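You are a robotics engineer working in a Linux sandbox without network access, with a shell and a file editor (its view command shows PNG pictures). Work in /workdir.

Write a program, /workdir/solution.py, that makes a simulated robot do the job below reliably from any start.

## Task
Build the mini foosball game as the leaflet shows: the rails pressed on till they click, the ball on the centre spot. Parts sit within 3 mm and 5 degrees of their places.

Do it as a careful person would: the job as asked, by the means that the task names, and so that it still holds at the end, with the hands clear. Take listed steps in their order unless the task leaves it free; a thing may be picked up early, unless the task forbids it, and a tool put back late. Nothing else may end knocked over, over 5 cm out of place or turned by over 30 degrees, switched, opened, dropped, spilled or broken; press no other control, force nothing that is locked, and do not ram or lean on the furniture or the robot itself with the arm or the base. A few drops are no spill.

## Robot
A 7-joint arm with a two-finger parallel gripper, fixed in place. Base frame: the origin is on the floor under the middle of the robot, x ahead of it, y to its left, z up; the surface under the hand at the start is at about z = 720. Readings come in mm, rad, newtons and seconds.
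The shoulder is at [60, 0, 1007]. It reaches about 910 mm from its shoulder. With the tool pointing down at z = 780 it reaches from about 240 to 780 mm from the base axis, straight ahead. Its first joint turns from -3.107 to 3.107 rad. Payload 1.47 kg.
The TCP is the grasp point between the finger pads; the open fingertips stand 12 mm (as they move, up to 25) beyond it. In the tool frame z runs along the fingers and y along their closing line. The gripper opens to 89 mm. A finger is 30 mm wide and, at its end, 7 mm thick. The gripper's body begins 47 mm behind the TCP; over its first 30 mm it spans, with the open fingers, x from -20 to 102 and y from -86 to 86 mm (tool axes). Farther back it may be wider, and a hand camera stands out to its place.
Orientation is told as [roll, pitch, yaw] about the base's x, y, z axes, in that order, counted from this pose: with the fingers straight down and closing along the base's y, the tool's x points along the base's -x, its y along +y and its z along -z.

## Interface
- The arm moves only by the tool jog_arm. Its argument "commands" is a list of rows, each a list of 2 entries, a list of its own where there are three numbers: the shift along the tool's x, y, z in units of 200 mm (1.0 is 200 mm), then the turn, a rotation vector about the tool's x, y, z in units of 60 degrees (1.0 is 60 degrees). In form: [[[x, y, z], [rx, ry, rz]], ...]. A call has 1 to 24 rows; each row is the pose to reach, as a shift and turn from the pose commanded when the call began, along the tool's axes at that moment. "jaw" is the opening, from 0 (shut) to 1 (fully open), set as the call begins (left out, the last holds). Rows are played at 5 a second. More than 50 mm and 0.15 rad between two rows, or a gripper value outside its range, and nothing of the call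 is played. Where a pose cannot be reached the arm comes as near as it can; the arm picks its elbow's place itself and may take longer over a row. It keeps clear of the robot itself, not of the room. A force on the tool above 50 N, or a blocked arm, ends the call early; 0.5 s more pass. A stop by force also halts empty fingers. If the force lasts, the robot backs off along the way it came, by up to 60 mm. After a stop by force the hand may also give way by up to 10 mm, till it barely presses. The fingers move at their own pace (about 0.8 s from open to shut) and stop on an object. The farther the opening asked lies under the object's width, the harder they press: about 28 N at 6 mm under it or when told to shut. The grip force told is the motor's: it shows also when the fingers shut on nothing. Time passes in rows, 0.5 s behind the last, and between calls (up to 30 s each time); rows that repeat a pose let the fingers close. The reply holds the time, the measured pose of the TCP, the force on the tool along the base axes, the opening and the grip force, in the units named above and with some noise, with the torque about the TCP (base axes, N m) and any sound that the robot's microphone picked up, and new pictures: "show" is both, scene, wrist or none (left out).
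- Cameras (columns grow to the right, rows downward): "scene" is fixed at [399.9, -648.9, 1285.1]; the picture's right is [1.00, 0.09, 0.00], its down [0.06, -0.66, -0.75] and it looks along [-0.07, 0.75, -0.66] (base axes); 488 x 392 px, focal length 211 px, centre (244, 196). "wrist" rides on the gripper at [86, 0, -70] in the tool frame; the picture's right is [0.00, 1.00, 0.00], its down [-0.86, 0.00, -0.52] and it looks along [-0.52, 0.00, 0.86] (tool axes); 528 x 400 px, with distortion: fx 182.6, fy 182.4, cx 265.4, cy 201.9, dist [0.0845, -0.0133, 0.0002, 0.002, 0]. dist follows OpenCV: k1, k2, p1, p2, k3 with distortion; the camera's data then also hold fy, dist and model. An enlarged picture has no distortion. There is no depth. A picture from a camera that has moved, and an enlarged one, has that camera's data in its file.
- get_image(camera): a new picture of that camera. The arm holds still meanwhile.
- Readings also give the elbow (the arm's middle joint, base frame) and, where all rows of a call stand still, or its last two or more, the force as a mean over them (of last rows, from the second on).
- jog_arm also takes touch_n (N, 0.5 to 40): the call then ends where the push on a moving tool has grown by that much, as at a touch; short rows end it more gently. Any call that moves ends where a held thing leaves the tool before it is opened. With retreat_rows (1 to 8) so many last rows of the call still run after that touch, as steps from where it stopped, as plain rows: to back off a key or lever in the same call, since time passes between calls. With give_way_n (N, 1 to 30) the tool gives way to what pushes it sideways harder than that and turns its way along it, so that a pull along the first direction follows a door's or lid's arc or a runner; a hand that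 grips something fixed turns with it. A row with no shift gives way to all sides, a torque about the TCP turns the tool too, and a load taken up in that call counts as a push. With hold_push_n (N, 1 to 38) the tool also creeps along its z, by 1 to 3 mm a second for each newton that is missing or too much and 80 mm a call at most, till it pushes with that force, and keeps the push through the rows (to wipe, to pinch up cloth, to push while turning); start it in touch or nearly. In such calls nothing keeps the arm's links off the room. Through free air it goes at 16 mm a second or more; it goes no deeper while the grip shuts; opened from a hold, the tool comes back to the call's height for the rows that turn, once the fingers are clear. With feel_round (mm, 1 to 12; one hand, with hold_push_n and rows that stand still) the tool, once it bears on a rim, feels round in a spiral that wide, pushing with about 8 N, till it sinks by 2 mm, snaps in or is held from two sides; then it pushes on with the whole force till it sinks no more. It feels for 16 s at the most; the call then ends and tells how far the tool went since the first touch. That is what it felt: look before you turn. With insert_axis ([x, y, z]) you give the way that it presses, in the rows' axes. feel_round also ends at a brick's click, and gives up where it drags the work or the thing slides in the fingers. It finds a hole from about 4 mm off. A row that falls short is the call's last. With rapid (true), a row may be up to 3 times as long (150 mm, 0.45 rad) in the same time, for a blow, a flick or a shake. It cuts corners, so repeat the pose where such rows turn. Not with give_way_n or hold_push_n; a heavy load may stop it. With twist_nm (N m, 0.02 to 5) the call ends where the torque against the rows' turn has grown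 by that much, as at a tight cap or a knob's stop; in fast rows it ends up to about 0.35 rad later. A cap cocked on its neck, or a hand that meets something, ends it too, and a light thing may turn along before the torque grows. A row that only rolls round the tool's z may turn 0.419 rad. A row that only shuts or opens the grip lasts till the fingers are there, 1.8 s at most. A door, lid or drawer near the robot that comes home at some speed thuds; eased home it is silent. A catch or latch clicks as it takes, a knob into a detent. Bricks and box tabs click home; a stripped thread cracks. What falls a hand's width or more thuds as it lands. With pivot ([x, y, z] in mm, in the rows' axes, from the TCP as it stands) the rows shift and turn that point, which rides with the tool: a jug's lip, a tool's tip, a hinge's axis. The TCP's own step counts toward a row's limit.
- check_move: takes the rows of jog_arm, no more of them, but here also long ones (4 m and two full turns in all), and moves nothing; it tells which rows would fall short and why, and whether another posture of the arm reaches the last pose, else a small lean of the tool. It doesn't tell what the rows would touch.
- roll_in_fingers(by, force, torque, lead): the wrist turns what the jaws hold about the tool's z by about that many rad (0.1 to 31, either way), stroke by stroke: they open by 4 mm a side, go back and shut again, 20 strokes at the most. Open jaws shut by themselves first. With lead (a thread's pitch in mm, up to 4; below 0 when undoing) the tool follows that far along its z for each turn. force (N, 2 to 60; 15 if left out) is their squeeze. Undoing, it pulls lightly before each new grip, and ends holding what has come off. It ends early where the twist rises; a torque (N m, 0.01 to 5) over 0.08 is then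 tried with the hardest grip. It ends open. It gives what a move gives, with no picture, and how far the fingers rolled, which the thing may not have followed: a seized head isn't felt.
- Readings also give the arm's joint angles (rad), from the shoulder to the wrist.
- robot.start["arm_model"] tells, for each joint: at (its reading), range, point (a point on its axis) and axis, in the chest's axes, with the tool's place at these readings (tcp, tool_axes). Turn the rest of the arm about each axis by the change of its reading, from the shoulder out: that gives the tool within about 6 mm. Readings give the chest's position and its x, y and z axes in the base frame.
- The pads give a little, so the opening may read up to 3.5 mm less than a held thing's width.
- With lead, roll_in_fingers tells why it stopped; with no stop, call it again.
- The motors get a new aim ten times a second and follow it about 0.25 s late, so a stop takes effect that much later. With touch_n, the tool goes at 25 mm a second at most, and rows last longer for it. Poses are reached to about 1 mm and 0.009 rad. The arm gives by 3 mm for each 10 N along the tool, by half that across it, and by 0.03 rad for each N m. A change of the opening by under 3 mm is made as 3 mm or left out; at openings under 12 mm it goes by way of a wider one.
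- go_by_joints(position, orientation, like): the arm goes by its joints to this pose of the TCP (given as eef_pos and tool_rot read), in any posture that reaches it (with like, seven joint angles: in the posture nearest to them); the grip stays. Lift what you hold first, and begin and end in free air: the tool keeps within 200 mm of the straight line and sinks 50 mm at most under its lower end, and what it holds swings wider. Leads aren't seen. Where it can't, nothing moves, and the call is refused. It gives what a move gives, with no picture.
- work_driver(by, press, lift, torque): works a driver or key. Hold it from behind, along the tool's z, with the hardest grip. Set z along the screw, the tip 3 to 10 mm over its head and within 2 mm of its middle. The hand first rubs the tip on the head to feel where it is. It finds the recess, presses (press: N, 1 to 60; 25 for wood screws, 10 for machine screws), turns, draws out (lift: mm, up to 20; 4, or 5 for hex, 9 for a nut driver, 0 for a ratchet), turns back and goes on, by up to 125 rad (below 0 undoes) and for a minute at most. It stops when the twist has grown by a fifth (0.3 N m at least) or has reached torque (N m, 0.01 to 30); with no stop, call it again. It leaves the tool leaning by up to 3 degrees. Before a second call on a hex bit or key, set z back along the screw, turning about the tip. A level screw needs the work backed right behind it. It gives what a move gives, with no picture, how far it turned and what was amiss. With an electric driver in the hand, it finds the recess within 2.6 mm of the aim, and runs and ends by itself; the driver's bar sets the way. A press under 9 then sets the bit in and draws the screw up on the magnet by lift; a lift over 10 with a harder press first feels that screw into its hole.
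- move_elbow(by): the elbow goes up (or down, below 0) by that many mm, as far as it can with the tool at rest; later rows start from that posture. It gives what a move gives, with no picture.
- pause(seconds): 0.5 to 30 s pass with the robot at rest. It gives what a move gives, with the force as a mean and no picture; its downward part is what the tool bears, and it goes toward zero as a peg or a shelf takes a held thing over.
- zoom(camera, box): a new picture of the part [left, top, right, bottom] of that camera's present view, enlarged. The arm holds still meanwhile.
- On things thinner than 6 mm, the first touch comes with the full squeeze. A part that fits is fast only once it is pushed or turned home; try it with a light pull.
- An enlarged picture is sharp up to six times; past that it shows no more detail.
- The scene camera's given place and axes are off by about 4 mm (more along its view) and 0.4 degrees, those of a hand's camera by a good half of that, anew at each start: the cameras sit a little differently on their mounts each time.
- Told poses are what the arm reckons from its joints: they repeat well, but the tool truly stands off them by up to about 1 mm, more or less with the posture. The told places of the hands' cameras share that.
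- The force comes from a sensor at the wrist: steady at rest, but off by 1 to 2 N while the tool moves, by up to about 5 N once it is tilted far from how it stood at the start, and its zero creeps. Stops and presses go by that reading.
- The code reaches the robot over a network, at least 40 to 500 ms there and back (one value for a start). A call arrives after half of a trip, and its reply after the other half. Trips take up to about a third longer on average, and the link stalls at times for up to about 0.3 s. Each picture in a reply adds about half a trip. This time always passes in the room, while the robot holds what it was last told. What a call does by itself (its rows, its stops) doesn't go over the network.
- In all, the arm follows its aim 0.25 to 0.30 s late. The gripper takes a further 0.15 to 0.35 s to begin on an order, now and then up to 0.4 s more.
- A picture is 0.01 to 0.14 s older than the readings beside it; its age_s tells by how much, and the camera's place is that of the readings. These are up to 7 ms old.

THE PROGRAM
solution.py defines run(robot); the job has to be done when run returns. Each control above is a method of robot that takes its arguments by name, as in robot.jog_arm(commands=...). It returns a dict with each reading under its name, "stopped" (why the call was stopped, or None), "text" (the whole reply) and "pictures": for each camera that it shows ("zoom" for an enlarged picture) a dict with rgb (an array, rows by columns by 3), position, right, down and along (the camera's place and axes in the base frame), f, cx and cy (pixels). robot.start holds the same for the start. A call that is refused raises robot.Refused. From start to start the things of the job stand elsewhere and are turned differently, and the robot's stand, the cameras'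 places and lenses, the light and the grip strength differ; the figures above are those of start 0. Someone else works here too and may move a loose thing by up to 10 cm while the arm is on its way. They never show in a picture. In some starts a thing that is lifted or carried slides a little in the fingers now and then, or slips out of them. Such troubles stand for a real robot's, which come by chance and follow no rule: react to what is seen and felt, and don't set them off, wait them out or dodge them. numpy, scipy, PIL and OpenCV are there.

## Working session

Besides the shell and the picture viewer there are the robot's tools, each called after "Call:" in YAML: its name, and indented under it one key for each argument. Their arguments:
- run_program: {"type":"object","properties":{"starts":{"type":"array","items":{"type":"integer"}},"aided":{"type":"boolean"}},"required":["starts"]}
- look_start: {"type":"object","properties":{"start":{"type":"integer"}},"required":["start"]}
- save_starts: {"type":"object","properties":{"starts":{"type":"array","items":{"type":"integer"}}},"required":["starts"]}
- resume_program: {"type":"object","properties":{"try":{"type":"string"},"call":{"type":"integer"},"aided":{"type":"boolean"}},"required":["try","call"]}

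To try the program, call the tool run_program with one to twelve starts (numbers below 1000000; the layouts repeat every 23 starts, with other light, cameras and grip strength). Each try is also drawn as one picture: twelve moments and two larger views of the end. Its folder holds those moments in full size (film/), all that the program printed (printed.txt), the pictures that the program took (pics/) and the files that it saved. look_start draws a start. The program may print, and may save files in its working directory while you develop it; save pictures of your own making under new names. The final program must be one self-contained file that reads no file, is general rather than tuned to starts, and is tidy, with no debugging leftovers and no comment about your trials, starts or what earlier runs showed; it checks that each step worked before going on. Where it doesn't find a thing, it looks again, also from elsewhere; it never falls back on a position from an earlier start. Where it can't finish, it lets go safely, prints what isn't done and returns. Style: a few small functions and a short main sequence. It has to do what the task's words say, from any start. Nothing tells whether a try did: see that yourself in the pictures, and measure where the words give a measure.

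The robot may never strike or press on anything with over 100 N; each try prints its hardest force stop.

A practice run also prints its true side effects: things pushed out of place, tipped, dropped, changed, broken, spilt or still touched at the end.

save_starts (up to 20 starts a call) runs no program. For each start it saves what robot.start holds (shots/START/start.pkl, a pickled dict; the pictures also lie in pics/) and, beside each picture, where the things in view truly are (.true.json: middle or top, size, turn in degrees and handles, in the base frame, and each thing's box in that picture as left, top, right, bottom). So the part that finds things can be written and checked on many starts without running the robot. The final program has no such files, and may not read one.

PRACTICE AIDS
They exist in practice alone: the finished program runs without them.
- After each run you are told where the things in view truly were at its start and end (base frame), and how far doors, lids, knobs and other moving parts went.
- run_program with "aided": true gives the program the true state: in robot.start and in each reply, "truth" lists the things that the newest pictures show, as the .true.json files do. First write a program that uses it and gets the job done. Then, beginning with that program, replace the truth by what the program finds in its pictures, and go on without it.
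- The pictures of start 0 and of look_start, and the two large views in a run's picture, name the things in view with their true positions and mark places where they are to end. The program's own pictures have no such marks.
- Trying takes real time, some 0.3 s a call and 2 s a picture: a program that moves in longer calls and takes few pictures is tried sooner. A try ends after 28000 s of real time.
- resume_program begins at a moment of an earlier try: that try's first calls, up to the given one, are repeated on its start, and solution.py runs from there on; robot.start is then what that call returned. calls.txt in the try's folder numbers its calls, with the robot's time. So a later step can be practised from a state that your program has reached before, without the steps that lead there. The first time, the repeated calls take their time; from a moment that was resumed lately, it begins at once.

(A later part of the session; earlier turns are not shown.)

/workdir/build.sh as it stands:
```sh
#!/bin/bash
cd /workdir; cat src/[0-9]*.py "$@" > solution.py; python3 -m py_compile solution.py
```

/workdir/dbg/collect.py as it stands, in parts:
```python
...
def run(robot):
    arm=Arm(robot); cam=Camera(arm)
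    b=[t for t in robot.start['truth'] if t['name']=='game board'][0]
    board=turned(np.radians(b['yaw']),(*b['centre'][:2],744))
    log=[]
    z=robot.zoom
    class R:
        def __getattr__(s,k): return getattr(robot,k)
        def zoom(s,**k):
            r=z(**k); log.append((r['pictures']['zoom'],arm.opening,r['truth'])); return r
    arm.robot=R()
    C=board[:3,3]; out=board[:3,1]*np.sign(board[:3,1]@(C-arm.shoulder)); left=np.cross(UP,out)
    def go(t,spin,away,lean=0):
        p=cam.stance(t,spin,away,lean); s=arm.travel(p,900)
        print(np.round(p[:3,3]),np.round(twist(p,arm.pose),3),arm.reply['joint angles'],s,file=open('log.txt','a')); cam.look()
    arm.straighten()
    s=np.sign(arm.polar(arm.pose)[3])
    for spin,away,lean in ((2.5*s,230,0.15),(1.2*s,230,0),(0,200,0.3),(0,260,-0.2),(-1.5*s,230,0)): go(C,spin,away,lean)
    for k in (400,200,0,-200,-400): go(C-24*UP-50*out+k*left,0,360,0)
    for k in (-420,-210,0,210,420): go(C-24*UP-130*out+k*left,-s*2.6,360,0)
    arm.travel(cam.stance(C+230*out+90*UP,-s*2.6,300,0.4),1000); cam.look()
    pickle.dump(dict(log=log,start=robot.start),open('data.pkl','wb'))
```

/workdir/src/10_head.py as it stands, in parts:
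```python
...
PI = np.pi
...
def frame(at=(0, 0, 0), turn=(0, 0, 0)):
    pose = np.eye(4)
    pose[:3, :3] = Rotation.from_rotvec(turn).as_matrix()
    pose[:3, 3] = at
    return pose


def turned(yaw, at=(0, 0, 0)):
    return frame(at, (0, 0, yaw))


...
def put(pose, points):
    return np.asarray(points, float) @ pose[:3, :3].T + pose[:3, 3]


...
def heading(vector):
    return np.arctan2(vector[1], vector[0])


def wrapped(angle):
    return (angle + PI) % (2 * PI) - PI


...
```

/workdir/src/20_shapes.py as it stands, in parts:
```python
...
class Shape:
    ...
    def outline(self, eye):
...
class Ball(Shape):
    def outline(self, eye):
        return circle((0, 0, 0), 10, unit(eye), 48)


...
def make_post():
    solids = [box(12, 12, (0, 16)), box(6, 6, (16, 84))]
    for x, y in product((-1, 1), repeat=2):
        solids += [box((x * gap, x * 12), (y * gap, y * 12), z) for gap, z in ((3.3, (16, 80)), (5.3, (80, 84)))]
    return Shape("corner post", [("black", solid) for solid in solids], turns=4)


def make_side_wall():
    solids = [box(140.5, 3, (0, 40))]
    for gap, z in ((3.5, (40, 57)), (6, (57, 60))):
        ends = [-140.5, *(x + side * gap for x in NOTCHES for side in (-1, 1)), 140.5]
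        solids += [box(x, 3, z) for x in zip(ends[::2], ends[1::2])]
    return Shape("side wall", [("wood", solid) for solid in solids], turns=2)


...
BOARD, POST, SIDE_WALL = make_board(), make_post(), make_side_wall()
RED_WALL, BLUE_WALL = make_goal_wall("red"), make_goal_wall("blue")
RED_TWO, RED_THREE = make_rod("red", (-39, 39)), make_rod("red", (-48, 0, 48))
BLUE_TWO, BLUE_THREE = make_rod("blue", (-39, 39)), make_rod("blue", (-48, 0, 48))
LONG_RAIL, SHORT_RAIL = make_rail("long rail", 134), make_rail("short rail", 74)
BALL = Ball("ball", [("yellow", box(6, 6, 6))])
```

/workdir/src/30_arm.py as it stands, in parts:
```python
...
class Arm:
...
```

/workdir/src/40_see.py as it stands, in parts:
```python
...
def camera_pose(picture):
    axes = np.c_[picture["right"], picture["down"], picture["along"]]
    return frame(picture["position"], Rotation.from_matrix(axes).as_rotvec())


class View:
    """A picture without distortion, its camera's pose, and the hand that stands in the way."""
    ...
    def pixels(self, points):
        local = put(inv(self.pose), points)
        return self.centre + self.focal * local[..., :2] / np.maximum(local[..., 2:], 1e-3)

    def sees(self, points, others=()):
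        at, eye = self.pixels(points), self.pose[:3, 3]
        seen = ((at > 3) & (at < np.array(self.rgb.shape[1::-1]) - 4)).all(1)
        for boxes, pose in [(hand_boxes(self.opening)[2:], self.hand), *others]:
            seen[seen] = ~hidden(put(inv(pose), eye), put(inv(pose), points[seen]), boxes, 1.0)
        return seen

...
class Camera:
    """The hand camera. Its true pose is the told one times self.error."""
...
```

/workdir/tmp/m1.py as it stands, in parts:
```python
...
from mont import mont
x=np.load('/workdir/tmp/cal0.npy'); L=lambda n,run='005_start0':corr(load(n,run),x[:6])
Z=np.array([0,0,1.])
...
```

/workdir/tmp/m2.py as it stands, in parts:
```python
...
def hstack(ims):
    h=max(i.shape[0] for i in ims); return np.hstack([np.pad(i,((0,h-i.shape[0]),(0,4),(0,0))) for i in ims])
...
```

```bash
cd /workdir
cat > tmp/ds.py <<'E'
import sys,pickle,glob,json,re
sys.path.insert(0,'/workdir/tmp')
import numpy as np
src=''.join(open(f).read() for f in sorted(glob.glob('/workdir/src/[0-9]*.py')))
exec(compile(src,'solution','exec'))
STARTS=[1,2,4,6,7,10,12,17,20,21]
NAMES={'game board':BOARD,'corner post':POST,'side wall':SIDE_WALL,'red goal wall':RED_WALL,'blue goal wall':BLUE_WALL,'red two-player rod':RED_TWO,'red three-player rod':RED_THREE,'blue two-player rod':BLUE_TWO,'blue three-player rod':BLUE_THREE,'small ball':BALL,'long rail':LONG_RAIL,'short rail':SHORT_RAIL}
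def tpose(t):
    s=NAMES[t['name']]; T=turned(np.radians(t['yaw']),t['centre'])
    if 'rod' in t['name']: return T@turned(PI/2)@frame((-22,0,12))@turned(0) if False else T@turned(-PI/2)@frame((-22,0,12))
    off={BOARD:(0,0,12),POST:(0,0,-42),SIDE_WALL:(0,0,-30),RED_WALL:(0,-10.5,-30),BLUE_WALL:(0,-10.5,-30),BALL:(0,0,0)}.get(s,(0,0,-8))
    return T@frame(off)
class Fake:
    def __init__(s,start): s.start=start
def load(s):
    d=pickle.load(open(f'/workdir/runs/007_start{s}/data.pkl','rb'))
    cam=Camera(Arm(Fake(d['start'])))
    T={}
    for _,_,tr in d['log']:
        for t in tr: T[(t['name'],tuple(t['centre']))]=t
    views=[View(p,camera_pose(p),camera_pose(p)@inv(cam.mount),o) for p,o,_ in d['log']]
    return d,cam,views,list(T.values())
def draw(view,items,scale=1):
    im=cv2.resize(view.rgb,None,fx=scale,fy=scale,interpolation=cv2.INTER_CUBIC).clip(0,255).astype('u1')
    for shape,pose,*col in items:
        rows=shape.outline(put(inv(pose),view.pose[:3,3])); P=put(pose,rows[:,:3]); P=P[view.sees(P)]
        for u,v in (view.pixels(P)+.5)*scale-.5: im[int(round(v)),int(round(u))]=col[0] if col else (255,0,255)
    return im
def sheet(ims,name,cols):
    h=max(i.shape[0] for i in ims); w=max(i.shape[1] for i in ims)
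    ims=[np.pad(i,((0,h-i.shape[0]),(0,w-i.shape[1]),(0,0))) for i in ims]
    ims+= [ims[0]*0]*(-len(ims)%cols)
    cv2.imwrite(f'/workdir/tmp/{name}.png',np.vstack([np.hstack(ims[i:i+cols]) for i in range(0,len(ims),cols)])[...,::-1])
E
cd tmp; python3 - <<'E'
from ds import *
ims=[]
for s in STARTS:
    d,cam,V,T=load(s)
    b=[t for t in T if t['name']=='game board'][0]; B=tpose(b)
    if B[:3,1]@(B[:3,3]-[60,0,0])<0: B=B@turned(PI)
    print(s,np.round(cam.mount[:3,3]),[(t['name'],np.round(put(inv(B),t['centre'])).tolist(),t['size'],t['tilt'],round(np.degrees(wrapped(np.radians(t['yaw'])-heading(B[:3,0]))))) for t in T if t['name'] not in NAMES and (s in(1,12) or t['name']=='leaflet')],len([t for t in T if t['name'] in NAMES]))
    if s in (4,20,10,21,12,7): ims+= [V[6].rgb.astype('u1'),V[13 if s!=7 else 11].rgb.astype('u1')]
sheet(ims,'a',4)
E
tail -16 ../runs/007_start4/log.txt | cut -c1-170
```

```text
1 [ 86.  -1. -71.] [] 16
2 [ 85.  -0. -71.] [] 16
4 [ 86.  -1. -71.] [] 16
6 [ 85.  -0. -71.] [] 17
7 [ 85.   0. -70.] [] 16
10 [ 86.  -1. -71.] [] 16
12 [ 85.   1. -71.] [] 16
17 [ 86.  -1. -71.] [] 16
20 [ 86.   1. -71.] [] 17
21 [ 86.   1. -71.] [] 16
[624. 117. 904.] [ 0.152  0.133 -0.109 -0.005  0.001  0.003] [-0.206, 0.342, 0.454, 1.869, -0.204, 0.826, 2.656] None
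[627. 123. 903.] [ 0.02   0.254  0.4    0.     0.005 -0.   ] [-0.223, 0.476, 0.531, 1.663, -0.272, 1.073, 1.401] None
[574.  97. 860.] [ 0.132  0.128  0.042  0.004 -0.    -0.003] [-0.391, 0.197, 0.569, 2.279, -0.234, 0.405, 0.164] None
[665. 115. 931.] [ 0.237  0.634 -0.072 -0.008  0.003  0.004] [-0.072, 0.805, 0.485, 1.014, -0.326, 1.592, 0.157] None
[638.  92. 903.] [0.577 0.116 0.3   0.003 0.002 0.001] [-0.396, 0.545, 0.693, 1.621, -0.375, 1.117, -1.292] None
[ 540.  464. 1003.] [-0.83   0.564 -0.634  0.001  0.006 -0.004] [0.173, 0.564, 0.808, 1.44, -0.494, 1.018, 0.269] None
[ 605.  320. 1009.] [-0.814 -0.074 -0.6   -0.     0.002  0.003] [0.133, 0.67, 0.679, 1.1, -0.403, 1.494, 0.199] None
[ 608.  114. 1009.] [-0.075 -0.312 -0.1   -0.003 -0.     0.003] [-0.332, 0.342, 0.651, 1.555, -0.215, 1.316, 0.143] None
[ 608.  -95. 1009.] [-1.19e-01  3.44e-01 -1.10e+00 -2.00e-03 -0.00e+00  1.00e-03] [-0.597, 0.304, 0.504, 1.571, -0.152, 1.306, 0.103] None
[ 605. -302. 1009.] [ 0.121 -0.347  0.3    0.002 -0.004  0.001] [-0.74, 0.576, 0.367, 1.161, -0.195, 1.442, 0.103] None
[ 497. -291. 1009.] [ 0.808 -0.012 -0.3   -0.002 -0.     0.009] [-0.878, 0.168, 0.316, 1.723, -0.052, 1.26, -2.532] None
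[ 490.  -86. 1009.] [ 0.311 -0.936 -0.6   -0.002 -0.005 -0.003] [-0.784, -0.161, 0.55, 2.066, 0.089, 1.208, -2.651] None
[ 485.  116. 1009.] [ 0.606 -0.079  0.1    0.002  0.002  0.002] [-0.569, -0.176, 0.78, 2.051, 0.131, 1.222, -2.679] None
[ 484.  317. 1009.] [ 0.755  0.225 -0.8    0.     0.005 -0.006] [-0.201, 0.29, 0.969, 1.691, -0.243, 1.295, -2.412] None
[ 457.  489. 1003.] [-0.365  0.213 -0.433 -0.002 -0.007  0.002] [0.222, 0.59, 0.941, 1.407, -0.525, 1.234, -2.288] None
```

View /workdir/tmp/a.png

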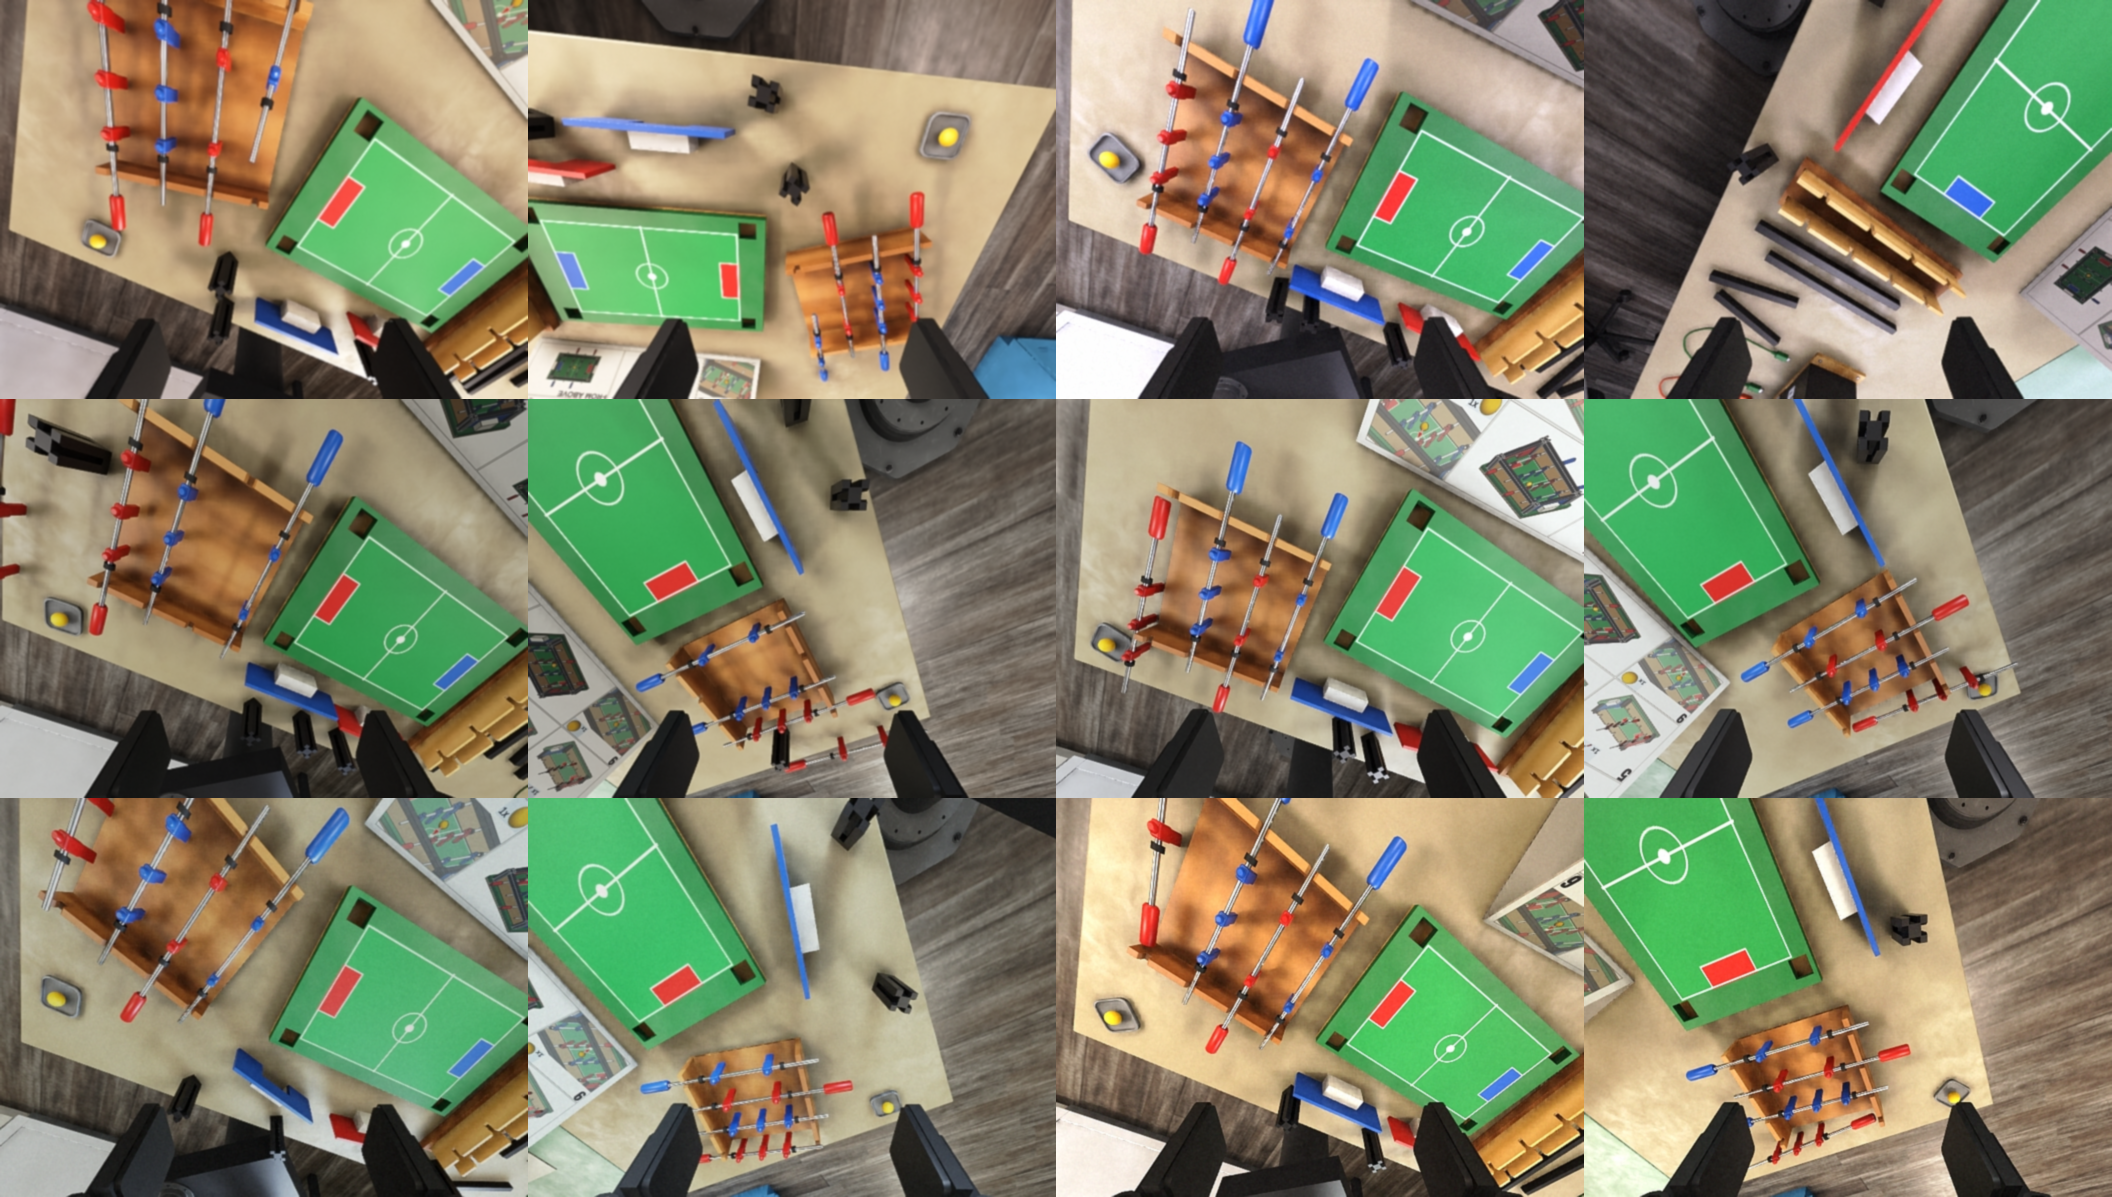

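```bash
cd /workdir && cat build.sh && cat src/10_head.py src/20_shapes.py
```

```text
#!/bin/bash
cd /workdir; cat src/[0-9]*.py "$@" > solution.py; python3 -m py_compile solution.py
"""Builds the mini foosball game. Lengths are in mm, poses are 4x4 matrices.

The hand camera is calibrated on the board. Parts are found by their colours in several views,
and measured, on the table and in the fingers, by fitting their edges to enlarged pictures.
"""
from itertools import product

import cv2
import numpy as np
from numpy.linalg import inv, norm
from scipy.spatial.transform import Rotation

PI = np.pi
TABLE = 720.0
UP = np.array([0.0, 0.0, 1.0])


class Trouble(Exception):
    """A step did not work."""


# ---------------------------------------------------------------- geometry

def frame(at=(0, 0, 0), turn=(0, 0, 0)):
    pose = np.eye(4)
    pose[:3, :3] = Rotation.from_rotvec(turn).as_matrix()
    pose[:3, 3] = at
    return pose


def turned(yaw, at=(0, 0, 0)):
    return frame(at, (0, 0, yaw))


def raised(pose, by):
    return frame((0, 0, by)) @ pose


def put(pose, points):
    return np.asarray(points, float) @ pose[:3, :3].T + pose[:3, 3]


def twist(start, end):
    """Shift and rotation vector from one pose to another, along the axes of the first."""
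    step = inv(start) @ end
    return np.r_[step[:3, 3], Rotation.from_matrix(step[:3, :3]).as_rotvec()]


def unit(vectors):
    return vectors / (norm(vectors, axis=-1, keepdims=True) + 1e-9)


def heading(vector):
    return np.arctan2(vector[1], vector[0])


def wrapped(angle):
    return (angle + PI) % (2 * PI) - PI


def spaced(low, high, step):
    """The middles of equal pieces, each at most a step long."""
    count = max(1, int(np.ceil((high - low) / step)))
    return low + (np.arange(count) + 0.5) * (high - low) / count


def lattice(*axes):
    return np.stack(np.meshgrid(*axes, indexing="ij"), -1).reshape(-1, len(axes))


def box(x, y, z):
    """A box as its two corners. A single number stands for that much to both sides."""
    return np.array([sorted(side) if np.ndim(side) else (-side, side) for side in (x, y, z)], float).T


def distance(points, boxes):
    """From each point to the nearest box; negative inside."""
    beyond = np.maximum(boxes[:, 0] - points[:, None], points[:, None] - boxes[:, 1])
    return (norm(np.maximum(beyond, 0), axis=2) + np.minimum(beyond.max(2), 0)).min(1)


def hidden(eye, points, boxes, grow):
    """Which points lie behind a box, seen from the eye."""
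    rays = (points - eye + 1e-9)[:, None]
    one, other = (boxes[:, 0] - grow - eye) / rays, (boxes[:, 1] + grow - eye) / rays
    enter, leave = np.minimum(one, other).max(2), np.maximum(one, other).min(2)
    return ((enter < leave) & (enter < 1) & (leave > 0)).any(1)


# ---------------------------------------------------------------- the parts

def segment(start, end):
    """Rows of (point, direction) along a line."""
    start, end = np.array(start, float), np.array(end, float)
    length = norm(end - start)
    shares = spaced(0, 1, np.clip(length / 25, 2, 5) / length)[:, None]
    return np.c_[start + shares * (end - start), np.tile((end - start) / length, (len(shares), 1))]


def circle(centre, radius, axis, count=24):
    one = unit(np.cross(axis, (0.3, 0.5, 0.1)))
    angles = spaced(0, 2 * PI, 2 * PI / count)[:, None]
    spokes = np.cos(angles) * one + np.sin(angles) * np.cross(axis, one)
    return np.c_[centre + radius * spokes, np.cross(axis, spokes)]


def creases(boxes):
    """The edges of a union of boxes, without the seams between flush faces."""
    found = []
    for solid, axis, (i, j) in product(boxes, range(3), product((0, 1), repeat=2)):
        across = np.roll(np.eye(3), -axis, 0)[1:]
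        corner = solid[i] * across[0] + solid[j] * across[1]
        rows = segment(*(corner + np.eye(3)[axis] * solid[end] for end in (0, 1)))
        filled = sum(distance(rows[:, :3] + 0.2 * np.dot(signs, across), boxes) < 0
                     for signs in product((-1, 1), repeat=2))
        found.append(rows[filled % 2 == 1])
    return np.vstack(found)


class Shape:
    """A kind of part. Its x runs along it, its z is up in the game, and the jaws close along its y.

    solids: (colour, box) pairs; rounds: (colour, from x, to x, radius); marks: printed edges.
    """

    def __init__(self, name, solids=(), rounds=(), marks=(), turns=1):
        self.name, self.rounds = name, rounds
        self.twins = [turned(2 * PI * k / turns) for k in range(turns)]
        cores = [(colour, box((a, b), 0.8 * r, 0.8 * r)) for colour, a, b, r in rounds]
        self.solids = [*solids, *cores]
        self.boxes = np.array([solid for _, solid in self.solids])
        rims = [circle((x, 0, 0), r, (1, 0, 0), 16) for colour, *ends, r in rounds if colour for x in ends]
        flats = [creases(self.boxes[:len(solids)])] if solids else []
        self.edges = np.vstack([*flats, *rims, *marks])

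    def outline(self, eye):
        rows = [self.edges]
        for (_, start, end, radius), side in product(self.rounds, (-1, 1)):
            aside = side * radius * unit(np.cross((1, 0, 0), eye))
            rows.append(segment(aside + (start, 0, 0), aside + (end, 0, 0)))
        rows = np.vstack(rows)
        return rows[~hidden(eye, rows[:, :3], self.boxes, -0.1)]


class Ball(Shape):
    def outline(self, eye):
        return circle((0, 0, 0), 10, unit(eye), 48)


def make_board():
    lines = [((-130, y), (130, y)) for y in (-80.7, 80.7)] + [((x, -78), (x, 78)) for x in (-132, 132)]
    for side in (-1, 1):
        lines += [((0, side * 26), (0, side * 78)), ((side * 105.1, -30), (side * 105.1, 30))]
        lines += [((side * 107, y), (side * 130, y)) for y in (-32.5, 32.5)]
    marks = [circle((0, 0, 0.6), radius, UP, 36) for radius in (21.4, 23.6, 6.3)]
    for (start, end), side in product(lines, (-1.1, 1.1)):
        aside = side * unit(np.cross(UP, (*np.subtract(end, start), 0))) + 0.6 * UP
        marks.append(segment(aside + (*start, 0), aside + (*end, 0)))
    solids = [(None, box(172, 105, (-24, -16))), ("green", box(134.7, 105, (-16, 0)))]
    for side in (-1, 1):
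        solids += [("green", box((side * 159.3, side * 172), 105, (-16, 0))),
                   ("green", box((side * 134.7, side * 159.3), 74.7, (-16, 0)))]
        solids += [("green", box((side * 134.7, side * 159.3), (y * 99.3, y * 105), (-16, 0))) for y in (-1, 1)]
    return Shape("board", solids, marks=marks)


def make_post():
    solids = [box(12, 12, (0, 16)), box(6, 6, (16, 84))]
    for x, y in product((-1, 1), repeat=2):
        solids += [box((x * gap, x * 12), (y * gap, y * 12), z) for gap, z in ((3.3, (16, 80)), (5.3, (80, 84)))]
    return Shape("corner post", [("black", solid) for solid in solids], turns=4)


def make_side_wall():
    solids = [box(140.5, 3, (0, 40))]
    for gap, z in ((3.5, (40, 57)), (6, (57, 60))):
        ends = [-140.5, *(x + side * gap for x in NOTCHES for side in (-1, 1)), 140.5]
        solids += [box(x, 3, z) for x in zip(ends[::2], ends[1::2])]
    return Shape("side wall", [("wood", solid) for solid in solids], turns=2)


def make_goal_wall(colour):
    solids = [box(80.5, 3, (30, 60)), box((-80.5, -30.5), 3, (0, 30)), box((30.5, 80.5), 3, (0, 30))]
    net = [box(33.5, (3, 24), (30, 33)), box(33.5, (21, 24), (0, 30))]
    net += [box((side * 30.5, side * 33.5), (3, 21), (0, 30)) for side in (-1, 1)]
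    return Shape(f"{colour} goal wall", [(colour, solid) for solid in solids] + [("white", solid) for solid in net])


def make_rod(colour, players):
    solids = [(colour, box((x - half, x + half), y, z)) for x in players
              for half, y, z in ((6.5, 5, (-13, 6)), (5.5, 3.5, (-39, -13)), (3, 3, (6, 14)))]
    rounds = [(None, -114, 115, 3), (colour, 115, 159, 8), ("black", -65, -59, 5.8), ("black", 59, 65, 5.8)]
    return Shape(f"{colour} {len(players)}-player rod", solids, rounds)


def make_rail(name, half):
    solids = [box(half, 7, (8.3, 16)), box(half, (3.3, 7), (0, 8.3)), box(half, (-7, -3.3), (0, 8.3))]
    return Shape(name, [("black", solid) for solid in solids], turns=2)


NOTCHES = (-105, -35, 35, 105)
BOARD, POST, SIDE_WALL = make_board(), make_post(), make_side_wall()
RED_WALL, BLUE_WALL = make_goal_wall("red"), make_goal_wall("blue")
RED_TWO, RED_THREE = make_rod("red", (-39, 39)), make_rod("red", (-48, 0, 48))
BLUE_TWO, BLUE_THREE = make_rod("blue", (-39, 39)), make_rod("blue", (-48, 0, 48))
LONG_RAIL, SHORT_RAIL = make_rail("long rail", 134), make_rail("short rail", 74)
BALL = Ball("ball", [("yellow", box(6, 6, 6))])
```

```bash
cd /workdir && cat src/30_arm.py src/40_see.py dbg/collect.py tmp/ds.py
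```

```text
# ---------------------------------------------------------------- the arm

DOWN = np.diag([-1.0, 1.0, -1.0, 1.0])
FULL_OPENING = 89.0
SPIN_LIMIT = 2.7


def fingertip(opening):
    """How far the fingertips stand beyond the TCP."""
    return np.sqrt(55 ** 2 - (opening / 2 - 9) ** 2) - 30


def hand_boxes(opening):
    """Fingers, links, body and camera, in the tool frame."""
    tip, boxes = fingertip(opening), [box((-22, 31), 50, (-160, -45)), box((30, 104), 17, (-125, -52))]
    for side in (-1, 1):
        for wide, thick, back in ((15.5, 7, (0, 40)), (9, 13, (6, 40)), (15, 19, (36, 52)), (9, 32, (50, 62)),
                                  (9, 49, (60, 78))):
            boxes.append(box(wide, (side * opening / 2, side * (opening / 2 + thick)), tip - np.array(back)))
    return np.array(boxes)


class Arm:
    def __init__(self, robot):
        self.robot = robot
        self.note(robot.start)
        chest = np.array(robot.start["chest position"])
        self.shoulder = chest + robot.start["arm_model"]["point"][1]

    def note(self, reply):
        self.reply, self.opening = reply, reply["gripper_width"]
        turn = Rotation.from_euler("xyz", reply["tool_rot"]).as_rotvec()
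        self.pose = frame(reply["eef_pos"], turn) @ DOWN
        return reply["stopped"]

    def spare_reach(self, pose):
        """How far the arm is from being stretched out, or from folding onto itself."""
        along = pose[:3, 2]
        flange = pose[:3, 3] - 247 * along - self.shoulder
        wrist = flange - 76 * unit(flange - along * (flange @ along))
        return min(649 - norm(wrist), norm(flange[:2]) - 185)

    def polar(self, pose):
        """Bearing, radius and height about the shoulder, the last joint's turn, and the tool's lean."""
        x, y, z = pose[:3, 3] - self.shoulder
        bearing = np.arctan2(y, x)
        lean = unit(np.cross(-UP, pose[:3, 2])) * np.arccos(np.clip(-pose[2, 2], -1, 1))
        spin = wrapped(heading((frame(turn=-lean) @ pose)[:3, 0]) - bearing)
        return np.r_[bearing, np.hypot(x, y), z, spin, put(turned(-bearing), lean)]

    def from_polar(self, bearing, radius, height, spin, *lean):
        base = turned(bearing, self.shoulder)
        return base @ frame((radius, 0, height), lean or (0, 0, 0)) @ turned(spin + PI) @ DOWN

    def follow(self, poses, **options):
        """Passes through the poses; returns why it stopped early, or None."""
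        for first in range(0, len(poses), 24):
            steps = [twist(self.pose, pose) for pose in poses[first:first + 24]]
            rows = [[list(step[:3] / 200), list(step[3:] * 3 / PI)] for step in steps]
            if self.note(self.robot.jog_arm(commands=rows, **options)):
                return self.reply["stopped"]

    def line(self, goal, step=25, **options):
        way = twist(self.pose, goal)
        count = int(max(norm(way[:3]) / step, norm(way[3:]) / 0.1)) + 1
        return self.follow([self.pose @ frame(*(way * k / count).reshape(2, 3)) for k in range(1, count + 1)],
                           **options)

    def swing(self, goal, **options):
        """Goes round the shoulder, the way that the last joint allows, drawing in while it turns."""
        start, end = self.polar(self.pose), self.polar(goal)
        way = end - start
        way[0] = wrapped(way[0])
        middle = start + way / 2
        draw_in = np.clip(middle[1] - 440, 0, 150) * min(1, abs(way[3]) / 1.2)
        length = np.hypot(way[0] * max(start[1], end[1]), norm(way[1:3])) + 2 * draw_in
        count = int(max(length / 28, (abs(way[0] + way[3]) + norm(way[4:])) / 0.085)) + 3
        shares = np.arange(1, count + 1) / count
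        shares -= np.sin(2 * PI * shares) / (6 * PI)
        inward = np.eye(len(way))[1] * draw_in
        return self.follow([self.from_polar(*(start + share * way - inward * np.sin(PI * share)))
                            for share in (*shares, 1)], **options)

    def travel(self, goal, height, **options):
        """Up to the height, across, and down to the goal."""
        if self.pose[2, 3] < height - 5 and self.line(raised(self.pose, height - self.pose[2, 3]), **options):
            return self.reply["stopped"]
        below = max(0, height - goal[2, 3])
        return self.swing(raised(goal, below), **options) or (self.line(goal) if below else None)

    def straighten(self):
        """Puts the elbow over the line from the shoulder to the hand."""
        bearing, radius, height, spin = self.polar(self.pose)[:4]
        spin = np.clip(spin, -SPIN_LIMIT, SPIN_LIMIT)
        goal = self.from_polar(bearing, np.clip(radius, 350, 550), max(height, 0), spin)
        angles = Rotation.from_matrix((goal @ DOWN)[:3, :3]).as_euler("xyz")
        self.note(self.robot.go_by_joints(position=list(goal[:3, 3]), orientation=list(angles),
                                          like=[bearing, 0, 0, 2, 0, 1.2, -spin]))

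    def jaws(self, opening):
        return self.follow([self.pose] * 3, jaw=opening / FULL_OPENING)


# ---------------------------------------------------------------- pictures

def camera_pose(picture):
    axes = np.c_[picture["right"], picture["down"], picture["along"]]
    return frame(picture["position"], Rotation.from_matrix(axes).as_rotvec())


class View:
    """A picture without distortion, its camera's pose, and the hand that stands in the way."""

    def __init__(self, picture, pose, hand, opening):
        self.rgb = cv2.GaussianBlur(picture["rgb"].astype(np.float32), (0, 0), 0.7)
        self.focal, self.centre = picture["f"], np.array([picture["cx"], picture["cy"]]) - 0.5
        self.pose, self.hand, self.opening = pose, hand, opening

    def pixels(self, points):
        local = put(inv(self.pose), points)
        return self.centre + self.focal * local[..., :2] / np.maximum(local[..., 2:], 1e-3)

    def sees(self, points, others=()):
        at, eye = self.pixels(points), self.pose[:3, 3]
        seen = ((at > 3) & (at < np.array(self.rgb.shape[1::-1]) - 4)).all(1)
        for boxes, pose in [(hand_boxes(self.opening)[2:], self.hand), *others]:
            seen[seen] = ~hidden(put(inv(pose), eye), put(inv(pose), points[seen]), boxes, 1.0)
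        return seen

    def sample(self, image, points):
        at = self.pixels(points).astype(np.float32)
        return cv2.remap(image, at, None, cv2.INTER_LINEAR, borderMode=cv2.BORDER_REPLICATE)


class Camera:
    """The hand camera. Its true pose is the told one times self.error."""

    def __init__(self, arm):
        self.arm, self.error = arm, np.eye(4)
        self.lens = arm.robot.start["pictures"]["wrist"]
        self.mount = inv(arm.pose) @ camera_pose(self.lens)

    def look(self, points=None):
        """A picture enlarged to show the points, or else all that lies ahead of the fingers."""
        size = np.array(self.lens["rgb"].shape[1::-1], float)
        low, high = size * (0.125, 0), size * (0.875, 0.75)
        if points is not None:
            local = put(inv(self.arm.pose @ self.mount @ self.error), points)
            rays = local[:, :2] / np.maximum(local[:, 2:], 1)
            squared = np.minimum((rays ** 2).sum(1, keepdims=True), 2)
            bend = 1 + self.lens["dist"][0] * squared + self.lens["dist"][1] * squared ** 2
            at = np.clip((self.lens["cx"], self.lens["cy"]) + self.lens["f"] * rays * bend, 0, size)
            half = size * np.clip(((at.max(0) - at.min(0)) / size).max() / 2, 0.085, 0.5)
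            middle = np.clip((at.max(0) + at.min(0)) / 2, half, size - half)
            low, high = middle - half, middle + half
        picture = self.arm.robot.zoom(camera="wrist", box=[int(v) for v in (*low, *high)])["pictures"]["zoom"]
        told = camera_pose(picture)
        return View(picture, told @ self.error, told @ inv(self.mount), self.arm.opening)

    def stance(self, target, spin, away, lean=0.0):
        """A tool pose that has the target in the middle of the free view, leaning where it is far."""
        offset = (self.mount[0, 3] - 0.3 * away, 0, self.mount[2, 3] + away)
        bearing = heading(target - self.arm.shoulder)
        poses = [turned(bearing, target) @ frame(turn=(0, -lean - more, 0)) @ turned(spin + PI) @ DOWN
                 @ frame(np.negative(offset)) for more in (0, 0.15, -0.15, 0.3, -0.3, 0.45, 0.6, 0.75)]
        return max(poses, key=lambda pose: min(self.arm.spare_reach(pose), 15))



import pickle
def run(robot):
    arm=Arm(robot); cam=Camera(arm)
    b=[t for t in robot.start['truth'] if t['name']=='game board'][0]
    board=turned(np.radians(b['yaw']),(*b['centre'][:2],744))
    log=[]
    z=robot.zoom
    class R:
        def __getattr__(s,k): return getattr(robot,k)
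        def zoom(s,**k):
            r=z(**k); log.append((r['pictures']['zoom'],arm.opening,r['truth'])); return r
    arm.robot=R()
    C=board[:3,3]; out=board[:3,1]*np.sign(board[:3,1]@(C-arm.shoulder)); left=np.cross(UP,out)
    def go(t,spin,away,lean=0):
        p=cam.stance(t,spin,away,lean); s=arm.travel(p,900)
        print(np.round(p[:3,3]),np.round(twist(p,arm.pose),3),arm.reply['joint angles'],s,file=open('log.txt','a')); cam.look()
    arm.straighten()
    s=np.sign(arm.polar(arm.pose)[3])
    for spin,away,lean in ((2.5*s,230,0.15),(1.2*s,230,0),(0,200,0.3),(0,260,-0.2),(-1.5*s,230,0)): go(C,spin,away,lean)
    for k in (400,200,0,-200,-400): go(C-24*UP-50*out+k*left,0,360,0)
    for k in (-420,-210,0,210,420): go(C-24*UP-130*out+k*left,-s*2.6,360,0)
    arm.travel(cam.stance(C+230*out+90*UP,-s*2.6,300,0.4),1000); cam.look()
    pickle.dump(dict(log=log,start=robot.start),open('data.pkl','wb'))
import sys,pickle,glob,json,re
sys.path.insert(0,'/workdir/tmp')
import numpy as np
src=''.join(open(f).read() for f in sorted(glob.glob('/workdir/src/[0-9]*.py')))
exec(compile(src,'solution','exec'))
STARTS=[1,2,4,6,7,10,12,17,20,21]
NAMES={'game board':BOARD,'corner post':POST,'side wall':SIDE_WALL,'red goal wall':RED_WALL,'blue goal wall':BLUE_WALL,'red two-player rod':RED_TWO,'red three-player rod':RED_THREE,'blue two-player rod':BLUE_TWO,'blue three-player rod':BLUE_THREE,'small ball':BALL,'long rail':LONG_RAIL,'short rail':SHORT_RAIL}
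def tpose(t):
    s=NAMES[t['name']]; T=turned(np.radians(t['yaw']),t['centre'])
    if 'rod' in t['name']: return T@turned(PI/2)@frame((-22,0,12))@turned(0) if False else T@turned(-PI/2)@frame((-22,0,12))
    off={BOARD:(0,0,12),POST:(0,0,-42),SIDE_WALL:(0,0,-30),RED_WALL:(0,-10.5,-30),BLUE_WALL:(0,-10.5,-30),BALL:(0,0,0)}.get(s,(0,0,-8))
    return T@frame(off)
class Fake:
    def __init__(s,start): s.start=start
def load(s):
    d=pickle.load(open(f'/workdir/runs/007_start{s}/data.pkl','rb'))
    cam=Camera(Arm(Fake(d['start'])))
    T={}
    for _,_,tr in d['log']:
        for t in tr: T[(t['name'],tuple(t['centre']))]=t
    views=[View(p,camera_pose(p),camera_pose(p)@inv(cam.mount),o) for p,o,_ in d['log']]
    return d,cam,views,list(T.values())
def draw(view,items,scale=1):
    im=cv2.resize(view.rgb,None,fx=scale,fy=scale,interpolation=cv2.INTER_CUBIC).clip(0,255).astype('u1')
    for shape,pose,*col in items:
        rows=shape.outline(put(inv(pose),view.pose[:3,3])); P=put(pose,rows[:,:3]); P=P[view.sees(P)]
        for u,v in (view.pixels(P)+.5)*scale-.5: im[int(round(v)),int(round(u))]=col[0] if col else (255,0,255)
    return im
def sheet(ims,name,cols):
    h=max(i.shape[0] for i in ims); w=max(i.shape[1] for i in ims)
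    ims=[np.pad(i,((0,h-i.shape[0]),(0,w-i.shape[1]),(0,0))) for i in ims]
    ims+= [ims[0]*0]*(-len(ims)%cols)
    cv2.imwrite(f'/workdir/tmp/{name}.png',np.vstack([np.hstack(ims[i:i+cols]) for i in range(0,len(ims),cols)])[...,::-1])
```

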